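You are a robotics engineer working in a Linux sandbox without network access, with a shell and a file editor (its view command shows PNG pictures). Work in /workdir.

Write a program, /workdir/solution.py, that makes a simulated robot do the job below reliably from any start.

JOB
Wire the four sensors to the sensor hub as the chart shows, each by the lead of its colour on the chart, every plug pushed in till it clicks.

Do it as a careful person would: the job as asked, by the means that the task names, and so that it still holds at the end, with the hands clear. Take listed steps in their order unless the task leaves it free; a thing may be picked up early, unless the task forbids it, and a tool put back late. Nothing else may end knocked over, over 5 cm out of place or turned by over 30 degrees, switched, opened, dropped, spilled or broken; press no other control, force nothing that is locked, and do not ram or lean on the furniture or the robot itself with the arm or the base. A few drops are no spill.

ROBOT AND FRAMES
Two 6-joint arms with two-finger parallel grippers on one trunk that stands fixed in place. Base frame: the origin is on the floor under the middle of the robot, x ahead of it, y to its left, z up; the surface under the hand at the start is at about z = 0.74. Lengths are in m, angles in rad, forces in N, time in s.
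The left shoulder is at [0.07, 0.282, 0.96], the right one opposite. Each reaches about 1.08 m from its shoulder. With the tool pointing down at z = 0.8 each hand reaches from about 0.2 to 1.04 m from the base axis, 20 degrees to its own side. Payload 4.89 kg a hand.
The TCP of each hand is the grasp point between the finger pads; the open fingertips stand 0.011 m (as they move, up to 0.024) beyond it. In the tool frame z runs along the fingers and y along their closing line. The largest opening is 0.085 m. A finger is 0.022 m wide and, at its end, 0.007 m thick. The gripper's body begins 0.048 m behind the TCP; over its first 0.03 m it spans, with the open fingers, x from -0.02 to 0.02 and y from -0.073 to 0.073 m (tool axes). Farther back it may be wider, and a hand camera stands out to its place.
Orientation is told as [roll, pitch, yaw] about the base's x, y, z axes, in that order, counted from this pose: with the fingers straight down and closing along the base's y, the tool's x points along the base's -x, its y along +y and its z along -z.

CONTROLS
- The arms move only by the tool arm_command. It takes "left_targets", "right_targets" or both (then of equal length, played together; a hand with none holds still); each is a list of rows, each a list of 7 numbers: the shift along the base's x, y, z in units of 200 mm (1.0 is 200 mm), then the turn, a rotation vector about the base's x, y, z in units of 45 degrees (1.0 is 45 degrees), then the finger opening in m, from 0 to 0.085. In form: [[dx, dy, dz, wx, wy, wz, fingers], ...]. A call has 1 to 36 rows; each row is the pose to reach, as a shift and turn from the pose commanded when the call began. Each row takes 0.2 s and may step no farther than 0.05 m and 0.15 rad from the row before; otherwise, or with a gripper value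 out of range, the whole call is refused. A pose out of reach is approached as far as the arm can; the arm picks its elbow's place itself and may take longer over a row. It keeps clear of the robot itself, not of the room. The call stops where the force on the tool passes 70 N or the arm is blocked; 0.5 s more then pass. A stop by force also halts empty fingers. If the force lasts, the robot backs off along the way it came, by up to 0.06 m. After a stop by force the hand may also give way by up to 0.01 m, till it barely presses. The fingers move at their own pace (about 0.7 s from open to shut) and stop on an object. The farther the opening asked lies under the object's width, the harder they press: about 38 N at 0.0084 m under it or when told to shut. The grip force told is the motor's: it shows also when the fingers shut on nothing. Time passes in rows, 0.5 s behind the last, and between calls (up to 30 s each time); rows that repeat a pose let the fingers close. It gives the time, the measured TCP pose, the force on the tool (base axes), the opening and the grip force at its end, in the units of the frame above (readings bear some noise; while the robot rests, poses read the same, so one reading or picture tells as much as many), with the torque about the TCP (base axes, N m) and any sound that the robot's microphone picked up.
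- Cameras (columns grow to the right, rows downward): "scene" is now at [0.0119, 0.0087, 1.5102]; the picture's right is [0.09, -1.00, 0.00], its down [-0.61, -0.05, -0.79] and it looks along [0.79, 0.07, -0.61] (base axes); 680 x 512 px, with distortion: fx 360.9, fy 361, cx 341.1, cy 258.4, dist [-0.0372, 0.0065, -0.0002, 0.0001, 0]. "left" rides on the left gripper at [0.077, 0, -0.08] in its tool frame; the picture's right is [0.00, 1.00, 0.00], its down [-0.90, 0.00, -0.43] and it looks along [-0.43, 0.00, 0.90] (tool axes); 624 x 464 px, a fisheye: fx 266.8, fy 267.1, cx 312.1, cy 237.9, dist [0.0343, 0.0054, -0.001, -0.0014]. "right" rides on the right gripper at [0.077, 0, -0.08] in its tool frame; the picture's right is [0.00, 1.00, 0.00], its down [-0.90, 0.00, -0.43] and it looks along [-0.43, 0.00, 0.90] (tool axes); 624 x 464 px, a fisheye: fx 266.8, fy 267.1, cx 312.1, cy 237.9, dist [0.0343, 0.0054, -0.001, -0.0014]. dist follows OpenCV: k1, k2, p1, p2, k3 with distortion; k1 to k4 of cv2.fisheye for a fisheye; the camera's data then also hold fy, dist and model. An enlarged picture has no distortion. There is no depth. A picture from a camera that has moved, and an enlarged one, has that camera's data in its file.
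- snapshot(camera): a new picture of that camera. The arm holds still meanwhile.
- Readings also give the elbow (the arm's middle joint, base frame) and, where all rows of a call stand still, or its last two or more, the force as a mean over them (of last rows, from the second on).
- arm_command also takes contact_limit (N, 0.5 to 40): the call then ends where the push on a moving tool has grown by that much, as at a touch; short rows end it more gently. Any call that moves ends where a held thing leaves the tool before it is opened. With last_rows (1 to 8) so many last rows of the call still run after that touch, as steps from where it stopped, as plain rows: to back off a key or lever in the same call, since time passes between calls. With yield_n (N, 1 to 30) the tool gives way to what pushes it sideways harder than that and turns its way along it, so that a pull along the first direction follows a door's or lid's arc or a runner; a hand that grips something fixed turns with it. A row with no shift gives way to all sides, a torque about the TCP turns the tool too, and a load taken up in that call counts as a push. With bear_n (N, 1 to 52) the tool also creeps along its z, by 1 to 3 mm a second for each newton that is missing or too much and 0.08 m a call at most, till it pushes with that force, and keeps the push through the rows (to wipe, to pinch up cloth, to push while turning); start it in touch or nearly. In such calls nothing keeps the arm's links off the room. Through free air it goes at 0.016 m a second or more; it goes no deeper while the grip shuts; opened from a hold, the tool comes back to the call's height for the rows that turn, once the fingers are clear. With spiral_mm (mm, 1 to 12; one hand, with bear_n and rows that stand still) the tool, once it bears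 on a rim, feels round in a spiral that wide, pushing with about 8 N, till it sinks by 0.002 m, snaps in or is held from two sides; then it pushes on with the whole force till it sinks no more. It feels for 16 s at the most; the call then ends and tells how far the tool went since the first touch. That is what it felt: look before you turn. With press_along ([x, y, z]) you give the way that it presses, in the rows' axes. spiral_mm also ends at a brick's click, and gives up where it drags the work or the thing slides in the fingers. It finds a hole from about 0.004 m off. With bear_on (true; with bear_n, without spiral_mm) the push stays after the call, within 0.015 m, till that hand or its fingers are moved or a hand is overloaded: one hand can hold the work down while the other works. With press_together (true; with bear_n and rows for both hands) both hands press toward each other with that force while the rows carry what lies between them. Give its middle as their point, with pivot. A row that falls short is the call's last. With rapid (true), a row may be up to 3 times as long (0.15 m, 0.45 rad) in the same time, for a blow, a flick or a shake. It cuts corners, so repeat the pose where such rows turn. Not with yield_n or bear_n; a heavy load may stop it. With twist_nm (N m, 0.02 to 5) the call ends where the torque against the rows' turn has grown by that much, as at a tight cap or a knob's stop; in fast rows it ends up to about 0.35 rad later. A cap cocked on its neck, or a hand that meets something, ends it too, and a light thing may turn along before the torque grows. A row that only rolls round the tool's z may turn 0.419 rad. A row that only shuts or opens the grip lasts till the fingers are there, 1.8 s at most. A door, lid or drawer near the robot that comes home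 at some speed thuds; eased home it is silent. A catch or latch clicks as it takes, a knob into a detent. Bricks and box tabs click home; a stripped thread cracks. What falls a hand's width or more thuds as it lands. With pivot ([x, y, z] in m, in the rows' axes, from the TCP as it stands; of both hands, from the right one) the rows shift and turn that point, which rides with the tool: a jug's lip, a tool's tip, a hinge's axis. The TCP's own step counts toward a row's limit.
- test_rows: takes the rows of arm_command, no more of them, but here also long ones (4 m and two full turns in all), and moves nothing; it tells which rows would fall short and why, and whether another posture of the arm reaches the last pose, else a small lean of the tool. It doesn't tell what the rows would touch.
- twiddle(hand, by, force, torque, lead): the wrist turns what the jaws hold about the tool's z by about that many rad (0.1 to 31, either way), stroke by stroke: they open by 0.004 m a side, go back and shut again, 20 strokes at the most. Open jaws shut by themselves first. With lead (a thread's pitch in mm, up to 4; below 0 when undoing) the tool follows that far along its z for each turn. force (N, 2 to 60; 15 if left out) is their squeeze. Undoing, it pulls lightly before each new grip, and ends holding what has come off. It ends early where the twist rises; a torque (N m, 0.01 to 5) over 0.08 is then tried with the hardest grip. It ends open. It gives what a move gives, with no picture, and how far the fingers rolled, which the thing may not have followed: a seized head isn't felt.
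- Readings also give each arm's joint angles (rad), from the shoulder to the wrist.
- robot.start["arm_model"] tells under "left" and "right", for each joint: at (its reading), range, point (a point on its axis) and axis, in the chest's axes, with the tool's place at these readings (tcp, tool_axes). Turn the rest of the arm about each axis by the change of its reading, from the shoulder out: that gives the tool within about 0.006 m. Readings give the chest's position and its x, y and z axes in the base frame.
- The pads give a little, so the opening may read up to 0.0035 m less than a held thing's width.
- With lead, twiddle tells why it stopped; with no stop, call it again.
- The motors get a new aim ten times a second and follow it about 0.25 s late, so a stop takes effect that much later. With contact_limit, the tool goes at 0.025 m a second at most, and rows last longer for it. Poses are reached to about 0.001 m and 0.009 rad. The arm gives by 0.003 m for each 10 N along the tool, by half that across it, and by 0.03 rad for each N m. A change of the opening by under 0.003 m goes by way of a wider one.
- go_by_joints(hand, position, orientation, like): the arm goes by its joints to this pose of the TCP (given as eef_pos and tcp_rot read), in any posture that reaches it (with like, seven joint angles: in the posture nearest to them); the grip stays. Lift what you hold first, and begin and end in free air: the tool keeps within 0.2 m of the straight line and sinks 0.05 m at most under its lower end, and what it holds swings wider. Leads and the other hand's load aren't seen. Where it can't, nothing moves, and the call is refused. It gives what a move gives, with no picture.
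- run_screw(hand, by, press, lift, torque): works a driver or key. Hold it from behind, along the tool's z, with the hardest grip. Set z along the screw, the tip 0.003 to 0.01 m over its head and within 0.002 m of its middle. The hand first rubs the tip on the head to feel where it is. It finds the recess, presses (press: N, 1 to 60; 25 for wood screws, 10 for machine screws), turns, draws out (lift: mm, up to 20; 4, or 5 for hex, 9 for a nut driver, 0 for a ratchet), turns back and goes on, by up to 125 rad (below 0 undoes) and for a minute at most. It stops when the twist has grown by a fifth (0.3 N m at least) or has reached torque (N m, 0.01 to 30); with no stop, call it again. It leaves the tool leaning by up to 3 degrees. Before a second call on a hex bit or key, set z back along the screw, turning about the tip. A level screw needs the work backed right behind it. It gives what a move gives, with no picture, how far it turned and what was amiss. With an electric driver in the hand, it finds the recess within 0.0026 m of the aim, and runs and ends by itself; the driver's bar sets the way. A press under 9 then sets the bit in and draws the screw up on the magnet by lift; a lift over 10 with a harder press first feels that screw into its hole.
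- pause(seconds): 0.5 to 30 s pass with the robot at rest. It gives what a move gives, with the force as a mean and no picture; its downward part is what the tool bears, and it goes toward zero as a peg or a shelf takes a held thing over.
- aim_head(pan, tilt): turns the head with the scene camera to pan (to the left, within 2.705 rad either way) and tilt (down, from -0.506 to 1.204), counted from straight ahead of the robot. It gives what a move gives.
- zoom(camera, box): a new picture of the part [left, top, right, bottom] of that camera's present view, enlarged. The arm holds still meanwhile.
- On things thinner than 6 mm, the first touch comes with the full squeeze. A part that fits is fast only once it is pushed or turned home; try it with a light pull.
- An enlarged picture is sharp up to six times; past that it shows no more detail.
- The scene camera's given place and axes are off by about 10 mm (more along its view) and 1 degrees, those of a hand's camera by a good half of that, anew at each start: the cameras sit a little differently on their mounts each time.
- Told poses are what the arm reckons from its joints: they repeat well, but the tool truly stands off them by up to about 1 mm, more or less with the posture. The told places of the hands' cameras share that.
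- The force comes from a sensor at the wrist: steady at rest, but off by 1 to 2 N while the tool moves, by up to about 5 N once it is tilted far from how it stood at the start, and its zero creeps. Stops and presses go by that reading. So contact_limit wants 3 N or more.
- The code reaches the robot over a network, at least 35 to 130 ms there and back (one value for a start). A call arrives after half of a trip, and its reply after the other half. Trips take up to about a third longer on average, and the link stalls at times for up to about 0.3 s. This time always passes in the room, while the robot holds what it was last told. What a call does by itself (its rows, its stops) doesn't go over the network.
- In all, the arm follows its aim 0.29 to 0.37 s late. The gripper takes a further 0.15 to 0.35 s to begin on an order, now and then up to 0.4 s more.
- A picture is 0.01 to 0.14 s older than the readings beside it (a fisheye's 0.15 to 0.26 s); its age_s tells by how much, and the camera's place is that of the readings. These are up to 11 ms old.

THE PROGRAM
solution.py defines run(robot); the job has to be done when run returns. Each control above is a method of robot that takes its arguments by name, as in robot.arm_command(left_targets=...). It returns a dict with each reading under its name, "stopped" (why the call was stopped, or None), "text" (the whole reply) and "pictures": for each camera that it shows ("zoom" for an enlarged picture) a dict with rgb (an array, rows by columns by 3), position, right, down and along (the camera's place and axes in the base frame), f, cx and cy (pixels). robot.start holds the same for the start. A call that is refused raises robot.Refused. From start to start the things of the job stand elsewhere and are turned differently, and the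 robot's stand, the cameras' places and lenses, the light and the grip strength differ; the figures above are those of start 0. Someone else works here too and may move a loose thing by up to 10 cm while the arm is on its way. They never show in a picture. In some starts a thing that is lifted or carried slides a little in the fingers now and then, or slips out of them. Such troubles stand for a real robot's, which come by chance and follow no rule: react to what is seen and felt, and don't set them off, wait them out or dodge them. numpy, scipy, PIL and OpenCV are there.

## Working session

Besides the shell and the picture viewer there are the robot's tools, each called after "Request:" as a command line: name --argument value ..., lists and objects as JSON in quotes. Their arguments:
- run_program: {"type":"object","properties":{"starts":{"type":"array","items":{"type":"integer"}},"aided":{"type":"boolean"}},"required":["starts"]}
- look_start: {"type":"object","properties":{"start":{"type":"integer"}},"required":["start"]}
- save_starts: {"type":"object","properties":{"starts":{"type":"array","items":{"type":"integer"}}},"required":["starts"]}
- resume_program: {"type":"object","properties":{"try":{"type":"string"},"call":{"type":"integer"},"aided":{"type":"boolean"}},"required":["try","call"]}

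Start 0 reads:
time_s: 0.0
left_eef_pos: [0.6197, 0.3248, 1.0516]
left_tcp_rot: [0.0, 0.0, 0.0]
left_wrist_force: [0.0, 0.0, 0.0]
left_moment: [0.0, 0.0, 0.0]
left_opening: 0.0852
left_finger_force: 0.1
left_joint angles: [-0.07, 0.164, 0.0, 1.628, 1.792, 1.571, -0.07]
left_elbow: [0.13, 0.4181, 1.3791]
right_eef_pos: [0.5668, -0.2114, 1.1144]
right_tcp_rot: [0.001, 0.0, -0.002]
right_wrist_force: [0.0, 0.0, 0.0]
right_moment: [0.0, 0.0, 0.0]
right_opening: 0.0852
right_finger_force: 0.1
right_joint angles: [0.143, 0.096, 0.0, 1.545, 1.639, 1.569, 0.145]
right_elbow: [0.099, -0.4071, 1.3828]
chest position: [0.0, -0.0001, 0.96]
chest axes: [[1.0, -0.0004, 0.0], [0.0004, 1.0, 0.0], [0.0, 0.0, 1.0]]
head pan, tilt: [0.089, 0.661]
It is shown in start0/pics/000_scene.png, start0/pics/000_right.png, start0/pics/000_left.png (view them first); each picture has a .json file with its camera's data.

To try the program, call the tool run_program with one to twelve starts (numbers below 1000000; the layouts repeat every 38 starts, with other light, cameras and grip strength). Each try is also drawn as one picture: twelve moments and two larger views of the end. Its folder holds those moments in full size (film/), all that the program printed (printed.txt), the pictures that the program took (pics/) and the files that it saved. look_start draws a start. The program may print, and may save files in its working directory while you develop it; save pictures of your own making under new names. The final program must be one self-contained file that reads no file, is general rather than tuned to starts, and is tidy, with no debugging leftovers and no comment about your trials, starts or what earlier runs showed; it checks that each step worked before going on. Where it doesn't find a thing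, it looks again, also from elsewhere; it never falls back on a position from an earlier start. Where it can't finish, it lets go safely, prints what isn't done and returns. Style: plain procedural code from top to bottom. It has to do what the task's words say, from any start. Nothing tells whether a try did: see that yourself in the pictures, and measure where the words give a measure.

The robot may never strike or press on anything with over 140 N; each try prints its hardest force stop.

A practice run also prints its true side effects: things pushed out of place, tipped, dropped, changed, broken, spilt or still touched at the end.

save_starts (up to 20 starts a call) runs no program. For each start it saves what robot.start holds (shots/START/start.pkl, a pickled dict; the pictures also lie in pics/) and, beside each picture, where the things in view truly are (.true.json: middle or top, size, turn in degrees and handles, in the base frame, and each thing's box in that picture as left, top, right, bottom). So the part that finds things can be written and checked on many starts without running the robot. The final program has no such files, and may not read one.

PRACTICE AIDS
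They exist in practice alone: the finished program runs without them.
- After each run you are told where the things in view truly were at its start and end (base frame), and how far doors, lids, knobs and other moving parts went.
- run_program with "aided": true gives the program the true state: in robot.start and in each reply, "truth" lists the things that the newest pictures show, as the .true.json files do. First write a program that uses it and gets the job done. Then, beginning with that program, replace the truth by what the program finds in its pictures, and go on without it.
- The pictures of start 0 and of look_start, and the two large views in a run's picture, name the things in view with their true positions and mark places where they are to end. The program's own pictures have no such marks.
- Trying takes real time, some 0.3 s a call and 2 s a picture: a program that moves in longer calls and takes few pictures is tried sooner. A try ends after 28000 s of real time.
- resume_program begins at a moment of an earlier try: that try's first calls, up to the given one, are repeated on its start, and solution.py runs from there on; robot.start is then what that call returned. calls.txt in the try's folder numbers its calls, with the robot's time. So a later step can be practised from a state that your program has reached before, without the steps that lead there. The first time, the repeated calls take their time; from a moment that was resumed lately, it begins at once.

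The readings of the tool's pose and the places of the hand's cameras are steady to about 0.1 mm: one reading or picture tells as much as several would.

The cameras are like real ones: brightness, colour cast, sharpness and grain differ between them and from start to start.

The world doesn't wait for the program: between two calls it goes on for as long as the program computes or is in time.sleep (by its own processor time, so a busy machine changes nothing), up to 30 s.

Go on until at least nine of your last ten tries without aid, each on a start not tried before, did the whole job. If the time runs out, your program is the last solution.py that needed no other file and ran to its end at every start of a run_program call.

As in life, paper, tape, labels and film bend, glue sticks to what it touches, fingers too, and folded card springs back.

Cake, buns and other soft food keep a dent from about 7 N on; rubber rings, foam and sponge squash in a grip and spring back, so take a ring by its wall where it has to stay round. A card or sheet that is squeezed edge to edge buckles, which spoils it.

```bash
cd /workdir; ls -laR . | head -50; cat start0/pics/*.json; nproc; free -g; python3 -c "import cv2, scipy, numpy; print(cv2.__version__, scipy.__version__, numpy.__version__)"; pip list 2>/dev/null
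```

```text
.:
total 16
drwxr-xr-x  4 agent agent 4096 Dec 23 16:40 .
drwxr-xr-x 22 root  root  4096 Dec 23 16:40 ..
drwxr-xr-x  2 agent agent 4096 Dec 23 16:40 pics
drwxr-xr-x  3 agent agent 4096 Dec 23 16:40 start0

./pics:
total 8
drwxr-xr-x 2 agent agent 4096 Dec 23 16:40 .
drwxr-xr-x 4 agent agent 4096 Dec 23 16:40 ..

./start0:
total 12
drwxr-xr-x 3 agent agent 4096 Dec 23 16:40 .
drwxr-xr-x 4 agent agent 4096 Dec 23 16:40 ..
drwxr-xr-x 2 agent agent 4096 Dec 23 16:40 pics

./start0/pics:
total 1204
drwxr-xr-x 2 agent agent   4096 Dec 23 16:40 .
drwxr-xr-x 3 agent agent   4096 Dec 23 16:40 ..
-rw-r--r-- 1 agent agent    272 Jan  1  1970 000_left.json
-rw-r--r-- 1 agent agent 352612 Jan  1  1970 000_left.png
-rw-r--r-- 1 agent agent    269 Jan  1  1970 000_right.json
-rw-r--r-- 1 agent agent 403517 Jan  1  1970 000_right.png
-rw-r--r-- 1 agent agent    276 Jan  1  1970 000_scene.json
-rw-r--r-- 1 agent agent 449872 Jan  1  1970 000_scene.png
{"position": [0.5431, 0.3244, 1.1314], "right": [0.0025, 1.0, 0.0006], "down": [0.9025, -0.0026, 0.4307], "along": [0.4307, -0.0006, -0.9025], "f": 266.8, "cx": 312.1, "cy": 237.9, "fy": 267.1, "dist": [0.0343, 0.0054, -0.001, -0.0014], "model": "fisheye", "age_s": 0.244}{"position": [0.4903, -0.2105, 1.1937], "right": [0.0043, 1.0, 0.0021], "down": [0.9025, -0.0048, 0.4306], "along": [0.4306, 0.0, -0.9025], "f": 266.8, "cx": 312.1, "cy": 237.9, "fy": 267.1, "dist": [0.0343, 0.0054, -0.001, -0.0014], "model": "fisheye", "age_s": 0.204}{"position": [0.0119, 0.0087, 1.5102], "right": [0.0879, -0.9961, 0.0], "down": [-0.6119, -0.054, -0.7891], "along": [0.7861, 0.0693, -0.6142], "f": 360.9, "cx": 341.1, "cy": 258.4, "fy": 361.0, "dist": [-0.0372, 0.0065, -0.0002, 0.0001, 0], "model": "radial", "age_s": 0.112}2
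               total        used        free      shared  buff/cache   available
Mem:               3           0           3           0           0           3
Swap:              0           0           0
4.12.0 1.16.1 2.3.5
```

View /workdir/start0/pics/000_scene.png

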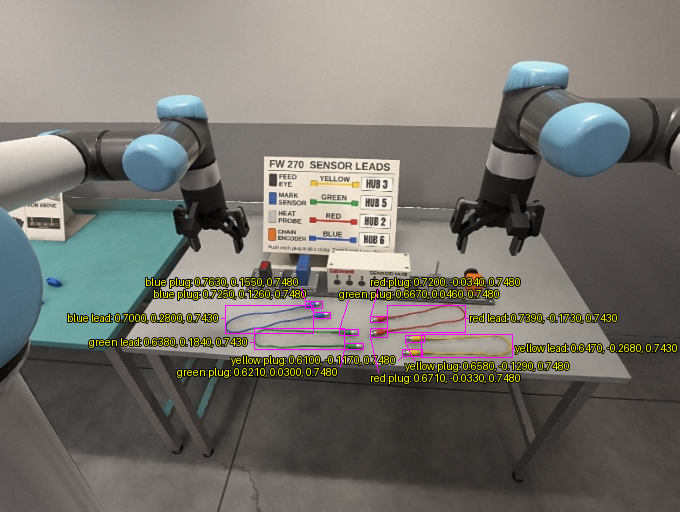

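View /workdir/start0/pics/000_right.png

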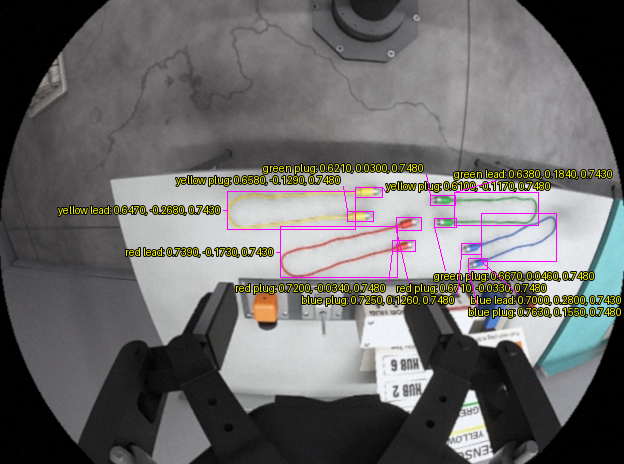

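View /workdir/start0/pics/000_left.png

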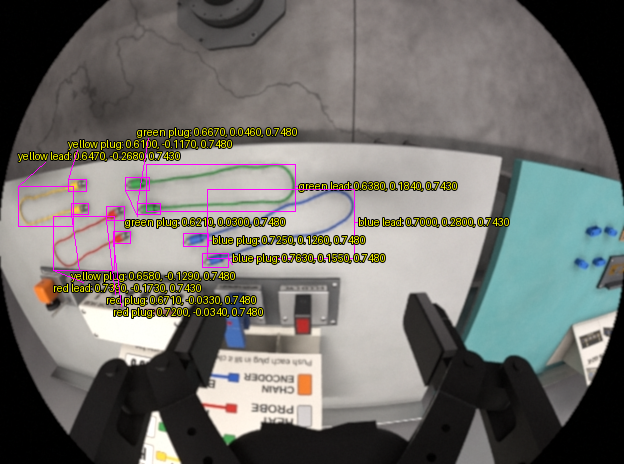

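Request:
save_starts --starts '[0,1,2,3,4,5,6,7,8,9,10,11,12,13,14,15,16,17,18,19]'

```text
shots/0: start.pkl, pics/000_scene.true.json, pics/000_right.true.json, pics/000_left.true.json
shots/1: start.pkl, pics/000_scene.true.json, pics/000_right.true.json, pics/000_left.true.json
shots/2: start.pkl, pics/000_scene.true.json, pics/000_right.true.json, pics/000_left.true.json
shots/3: start.pkl, pics/000_scene.true.json, pics/000_right.true.json, pics/000_left.true.json
shots/4: start.pkl, pics/000_scene.true.json, pics/000_right.true.json, pics/000_left.true.json
shots/5: start.pkl, pics/000_scene.true.json, pics/000_right.true.json, pics/000_left.true.json
shots/6: start.pkl, pics/000_scene.true.json, pics/000_right.true.json, pics/000_left.true.json
shots/7: start.pkl, pics/000_scene.true.json, pics/000_right.true.json, pics/000_left.true.json
shots/8: start.pkl, pics/000_scene.true.json, pics/000_right.true.json, pics/000_left.true.json
shots/9: start.pkl, pics/000_scene.true.json, pics/000_right.true.json, pics/000_left.true.json
shots/10: start.pkl, pics/000_scene.true.json, pics/000_right.true.json, pics/000_left.true.json
shots/11: start.pkl, pics/000_scene.true.json, pics/000_right.true.json, pics/000_left.true.json
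shots/12: start.pkl, pics/000_scene.true.json, pics/000_right.true.json, pics/000_left.true.json
shots/13: start.pkl, pics/000_scene.true.json, pics/000_right.true.json, pics/000_left.true.json
shots/14: start.pkl, pics/000_scene.true.json, pics/000_right.true.json, pics/000_left.true.json
shots/15: start.pkl, pics/000_scene.true.json, pics/000_right.true.json, pics/000_left.true.json
shots/16: start.pkl, pics/000_scene.true.json, pics/000_right.true.json, pics/000_left.true.json
shots/17: start.pkl, pics/000_scene.true.json, pics/000_right.true.json, pics/000_left.true.json
shots/18: start.pkl, pics/000_scene.true.json, pics/000_right.true.json, pics/000_left.true.json
shots/19: start.pkl, pics/000_scene.true.json, pics/000_right.true.json, pics/000_left.true.json
```

Request:
look_start --start 1

```text
time_s: 0.0
left_eef_pos: [0.552, 0.3635, 1.1122]
left_tcp_rot: [-0.002, 0.002, 0.0]
left_wrist_force: [0.0, 0.0, 0.0]
left_moment: [0.0, 0.0, 0.0]
left_opening: 0.0853
left_finger_force: 0.1
left_joint angles: [-0.161, -0.033, 0.0, 1.681, 1.648, 1.571, -0.161]
left_elbow: [0.048, 0.411, 1.3847]
right_eef_pos: [0.6159, -0.1646, 1.0796]
right_tcp_rot: [0.002, 0.0, 0.0]
right_wrist_force: [0.0, 0.0, 0.0]
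right_moment: [0.0, 0.0, 0.0]
right_opening: 0.0853
right_finger_force: 0.1
right_joint angles: [0.209, 0.257, 0.0, 1.44, 1.698, 1.571, 0.209]
right_elbow: [0.1641, -0.3909, 1.3709]
chest position: [-0.0001, 0.0001, 0.96]
chest axes: [[1.0, -0.0004, 0.0], [0.0004, 1.0, 0.0], [0.0, 0.0, 1.0]]
head pan, tilt: [0.248, 0.799]
pictures: runs/002_start1/pics/000_scene.png, runs/002_start1/pics/000_right.png, runs/002_start1/pics/000_left.png
```

Request:
save_starts --starts '[20,21,22,23,24,25,26,27,28,29,30,31,32,33,34,35,36,37]'

```text
shots/20: start.pkl, pics/000_scene.true.json, pics/000_right.true.json, pics/000_left.true.json
shots/21: start.pkl, pics/000_scene.true.json, pics/000_right.true.json, pics/000_left.true.json
shots/22: start.pkl, pics/000_scene.true.json, pics/000_right.true.json, pics/000_left.true.json
shots/23: start.pkl, pics/000_scene.true.json, pics/000_right.true.json, pics/000_left.true.json
shots/24: start.pkl, pics/000_scene.true.json, pics/000_right.true.json, pics/000_left.true.json
shots/25: start.pkl, pics/000_scene.true.json, pics/000_right.true.json, pics/000_left.true.json
shots/26: start.pkl, pics/000_scene.true.json, pics/000_right.true.json, pics/000_left.true.json
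shots/27: start.pkl, pics/000_scene.true.json, pics/000_right.true.json, pics/000_left.true.json
shots/28: start.pkl, pics/000_scene.true.json, pics/000_right.true.json, pics/000_left.true.json
shots/29: start.pkl, pics/000_scene.true.json, pics/000_right.true.json, pics/000_left.true.json
shots/30: start.pkl, pics/000_scene.true.json, pics/000_right.true.json, pics/000_left.true.json
shots/31: start.pkl, pics/000_scene.true.json, pics/000_right.true.json, pics/000_left.true.json
shots/32: start.pkl, pics/000_scene.true.json, pics/000_right.true.json, pics/000_left.true.json
shots/33: start.pkl, pics/000_scene.true.json, pics/000_right.true.json, pics/000_left.true.json
shots/34: start.pkl, pics/000_scene.true.json, pics/000_right.true.json, pics/000_left.true.json
shots/35: start.pkl, pics/000_scene.true.json, pics/000_right.true.json, pics/000_left.true.json
shots/36: start.pkl, pics/000_scene.true.json, pics/000_right.true.json, pics/000_left.true.json
shots/37: start.pkl, pics/000_scene.true.json, pics/000_right.true.json, pics/000_left.true.json
```

```bash
cd /workdir; ls -R shots/0; cat shots/0/pics/000_scene.true.json; python3 -c "
import pickle
s=pickle.load(open('shots/0/start.pkl','rb'))
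for k,v in s.items():
    if k=='pictures':
        for c,p in v.items(): print(c,{a:(b if a!='rgb' else b.shape) for a,b in p.items()})
    else: print(k,v)
"
```

```text
shots/0:
pics
start.pkl

shots/0/pics:
000_left.json
000_left.png
000_left.true.json
000_right.json
000_right.png
000_right.true.json
000_scene.json
000_scene.png
000_scene.true.json
{"time_s": 0.0, "things": [{"name": "yellow lead", "centre": [0.647, -0.268, 0.743], "corners": [[0.639, -0.373, 0.742], [0.681, -0.366, 0.742], [0.66, -0.152, 0.748], [0.613, -0.14, 0.748]], "top_z": 0.748, "box": [421, 334, 512, 357]}, {"name": "yellow plug", "centre": [0.61, -0.117, 0.748], "size": [0.016, 0.015, 0.05], "yaw": 24.0, "tilt": 90, "foot_top_z": [0.74, 0.756], "box": [402, 349, 422, 356]}, {"name": "yellow plug", "centre": [0.658, -0.129, 0.748], "size": [0.016, 0.015, 0.05], "yaw": 6.0, "tilt": 90, "foot_top_z": [0.74, 0.756], "box": [405, 335, 424, 342]}, {"name": "green lead", "centre": [0.638, 0.184, 0.743], "corners": [[0.62, 0.053, 0.748], [0.666, 0.069, 0.748], [0.656, 0.29, 0.742], [0.611, 0.285, 0.742]], "top_z": 0.748, "box": [254, 328, 344, 349]}, {"name": "green plug", "centre": [0.621, 0.03, 0.748], "size": [0.016, 0.015, 0.05], "yaw": 179.0, "tilt": 90, "foot_top_z": [0.74, 0.756], "box": [344, 343, 363, 349]}, {"name": "green plug", "centre": [0.667, 0.046, 0.748], "size": [0.016, 0.015, 0.05], "yaw": 3.0, "tilt": 90, "foot_top_z": [0.74, 0.756], "box": [339, 329, 358, 335]}, {"name": "red lead", "centre": [0.739, -0.173, 0.743], "corners": [[0.749, -0.276, 0.742], [0.792, -0.26, 0.742], [0.727, -0.056, 0.748], [0.678, -0.055, 0.748]], "top_z": 0.748, "box": [387, 305, 465, 332]}, {"name": "red plug", "centre": [0.671, -0.033, 0.748], "size": [0.016, 0.015, 0.05], "yaw": 19.0, "tilt": 90, "foot_top_z":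 [0.74, 0.756], "box": [370, 328, 387, 337]}, {"name": "red plug", "centre": [0.72, -0.034, 0.748], "size": [0.016, 0.015, 0.05], "yaw": 19.0, "tilt": 90, "foot_top_z": [0.74, 0.756], "box": [370, 316, 387, 322]}, {"name": "blue lead", "centre": [0.7, 0.28, 0.743], "corners": [[0.719, 0.148, 0.748], [0.756, 0.177, 0.748], [0.682, 0.386, 0.742], [0.649, 0.373, 0.742]], "top_z": 0.748, "box": [225, 305, 313, 333]}, {"name": "blue plug", "centre": [0.725, 0.126, 0.748], "size": [0.016, 0.015, 0.05], "yaw": -166.0, "tilt": 90, "foot_top_z": [0.74, 0.756], "box": [313, 312, 330, 318]}, {"name": "blue plug", "centre": [0.763, 0.155, 0.748], "size": [0.016, 0.015, 0.05], "yaw": 18.0, "tilt": 90, "foot_top_z": [0.74, 0.756], "box": [305, 301, 322, 308]}]}stopped None
text time_s: 0.0
left_eef_pos: [0.6197, 0.3248, 1.0516]
left_tcp_rot: [0.0, 0.0, 0.0]
left_wrist_force: [0.0, 0.0, 0.0]
left_moment: [0.0, 0.0, 0.0]
left_opening: 0.0852
left_finger_force: 0.1
left_joint angles: [-0.07, 0.164, 0.0, 1.628, 1.792, 1.571, -0.07]
left_elbow: [0.13, 0.4181, 1.3791]
right_eef_pos: [0.5668, -0.2114, 1.1144]
right_tcp_rot: [0.001, 0.0, -0.002]
right_wrist_force: [0.0, 0.0, 0.0]
right_moment: [0.0, 0.0, 0.0]
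right_opening: 0.0852
right_finger_force: 0.1
right_joint angles: [0.143, 0.096, 0.0, 1.545, 1.639, 1.569, 0.145]
right_elbow: [0.099, -0.4071, 1.3828]
chest position: [0.0, -0.0001, 0.96]
chest axes: [[1.0, -0.0004, 0.0], [0.0004, 1.0, 0.0], [0.0, 0.0, 1.0]]
head pan, tilt: [0.089, 0.661]
time_s 0.0
left_eef_pos [0.6197, 0.3248, 1.0516]
left_tcp_rot [0.0, 0.0, 0.0]
left_wrist_force [0.0, 0.0, 0.0]
left_moment [0.0, 0.0, 0.0]
left_opening 0.0852
left_finger_force 0.1
left_joint angles [-0.07, 0.164, 0.0, 1.628, 1.792, 1.571, -0.07]
left_elbow [0.13, 0.4181, 1.3791]
right_eef_pos [0.5668, -0.2114, 1.1144]
right_tcp_rot [0.001, 0.0, -0.002]
right_wrist_force [0.0, 0.0, 0.0]
right_moment [0.0, 0.0, 0.0]
right_opening 0.0852
right_finger_force 0.1
right_joint angles [0.143, 0.096, 0.0, 1.545, 1.639, 1.569, 0.145]
right_elbow [0.099, -0.4071, 1.3828]
chest position [0.0, -0.0001, 0.96]
chest axes [[1.0, -0.0004, 0.0], [0.0004, 1.0, 0.0], [0.0, 0.0, 1.0]]
head pan, tilt [0.089, 0.661]
scene {'position': array([0.0119, 0.0087, 1.5102]), 'right': array([ 0.0879, -0.9961,  0.    ]), 'down': array([-0.6119, -0.054 , -0.7891]), 'along': array([ 0.7861,  0.0693, -0.6142]), 'f': 360.9, 'cx': 341.1, 'cy': 258.4, 'fy': 361.0, 'dist': array([-0.0372,  0.0065, -0.0002,  0.0001,  0.    ]), 'model': 'radial', 'age_s': 0.112, 'rgb': (512, 680, 3)}
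right {'position': array([ 0.4903, -0.2105,  1.1937]), 'right': array([0.0043, 1.    , 0.0021]), 'down': array([ 0.9025, -0.0048,  0.4306]), 'along': array([ 0.4306,  0.    , -0.9025]), 'f': 266.8, 'cx': 312.1, 'cy': 237.9, 'fy': 267.1, 'dist': array([ 0.0343,  0.0054, -0.001 , -0.0014]), 'model': 'fisheye', 'age_s': 0.204, 'rgb': (464, 624, 3)}
left {'position': array([0.5431, 0.3244, 1.1314]), 'right': array([2.5e-03, 1.0e+00, 6.0e-04]), 'down': array([ 0.9025, -0.0026,  0.4307]), 'along': array([ 4.307e-01, -6.000e-04, -9.025e-01]), 'f': 266.8, 'cx': 312.1, 'cy': 237.9, 'fy': 267.1, 'dist': array([ 0.0343,  0.0054, -0.001 , -0.0014]), 'model': 'fisheye', 'age_s': 0.244, 'rgb': (464, 624, 3)}
arm_model {'left': {'at': [-0.07034, 0.16336, 0.0, 1.62804, 1.79158, 1.57045, -0.07069], 'range': [[-2.96706, 2.96706], [-1.65806, 1.95477], [0.0, 0.0], [0.03491, 2.86234], [-1.15192, 4.76475], [-2.96706, 2.96706], [-3.05433, 3.05433]], 'point': [[0.06, 0.42, 0.0], [0.0697, 0.2823, 0.0], [0.0697, 0.2823, 0.0], [0.1294, 0.4179, 0.4193], [0.511, 0.4447, 0.3336], [0.5199, 0.318, 0.3336], [0.6197, 0.325, 0.2336]], 'axis': [[0.0, 0.0, -1.0], [-0.0702, 0.9975, 0.0], [0.0, 0.0, 0.0], [-0.0702, 0.9975, 0.0], [0.0702, -0.9975, 0.0], [0.9975, 0.0702, 0.0002], [-0.0002, 0.0004, 1.0]], 'slides': [False, False, False, False, False, False, False], 'tcp': [0.6197, 0.325, 0.0915], 'tool_axes': [[-1.0, 0.0003, -0.0002], [0.0003, 1.0, -0.0004], [0.0002, -0.0004, -1.0]]}, 'right': {'at': [0.14312, 0.09529, 0.0, 1.54374, 1.63974, 1.56923, 0.14504], 'range': [[-2.96706, 2.96706], [-1.65806, 1.95477], [0.0, 0.0], [0.03491, 2.86234], [-1.15192, 4.76475], [-2.96706, 2.96706], [-3.05433, 3.05433]], 'point': [[0.06, -0.42, 0.0], [0.0403, -0.2834, 0.0], [0.0403, -0.2834, 0.0], [0.099, -0.4073, 0.4231], [0.4861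, -0.3515, 0.3963], [0.468, -0.2258, 0.3963], [0.567, -0.2114, 0.2964]], 'axis': [[0.0, 0.0, 1.0], [-0.1426, 0.9898, 0.0], [0.0, 0.0, 0.0], [-0.1426, 0.9898, 0.0], [0.1426, -0.9898, 0.0], [-0.9898, -0.1426, -0.0006], [0.0004, 0.0017, -1.0]], 'slides': [False, False, False, False, False, False, False], 'tcp': [0.5671, -0.2111, 0.1543], 'tool_axes': [[-1.0, 0.0019, -0.0004], [0.0019, 1.0, 0.0017], [0.0004, 0.0017, -1.0]]}}
```

```bash
cd /workdir; mkdir -p dev v; python3 -c "
import pickle,cv2,numpy as np
for g in range(0,38,12):
    ims=[]
    for i in range(g,min(g+12,38)):
        s=pickle.load(open(f'shots/{i}/start.pkl','rb'))
        im=s['pictures']['scene']['rgb'][...,::-1].copy()
        im=cv2.resize(im,(600,452))
        cv2.putText(im,str(i),(5,25),0,1,(0,0,255),2)
        ims.append(im)
    while len(ims)%3: ims.append(ims[0]*0)
    cv2.imwrite(f'v/m{g}.png',np.vstack([np.hstack(ims[k:k+3]) for k in range(0,len(ims),3)]))
"
```

```text
(no output)
```

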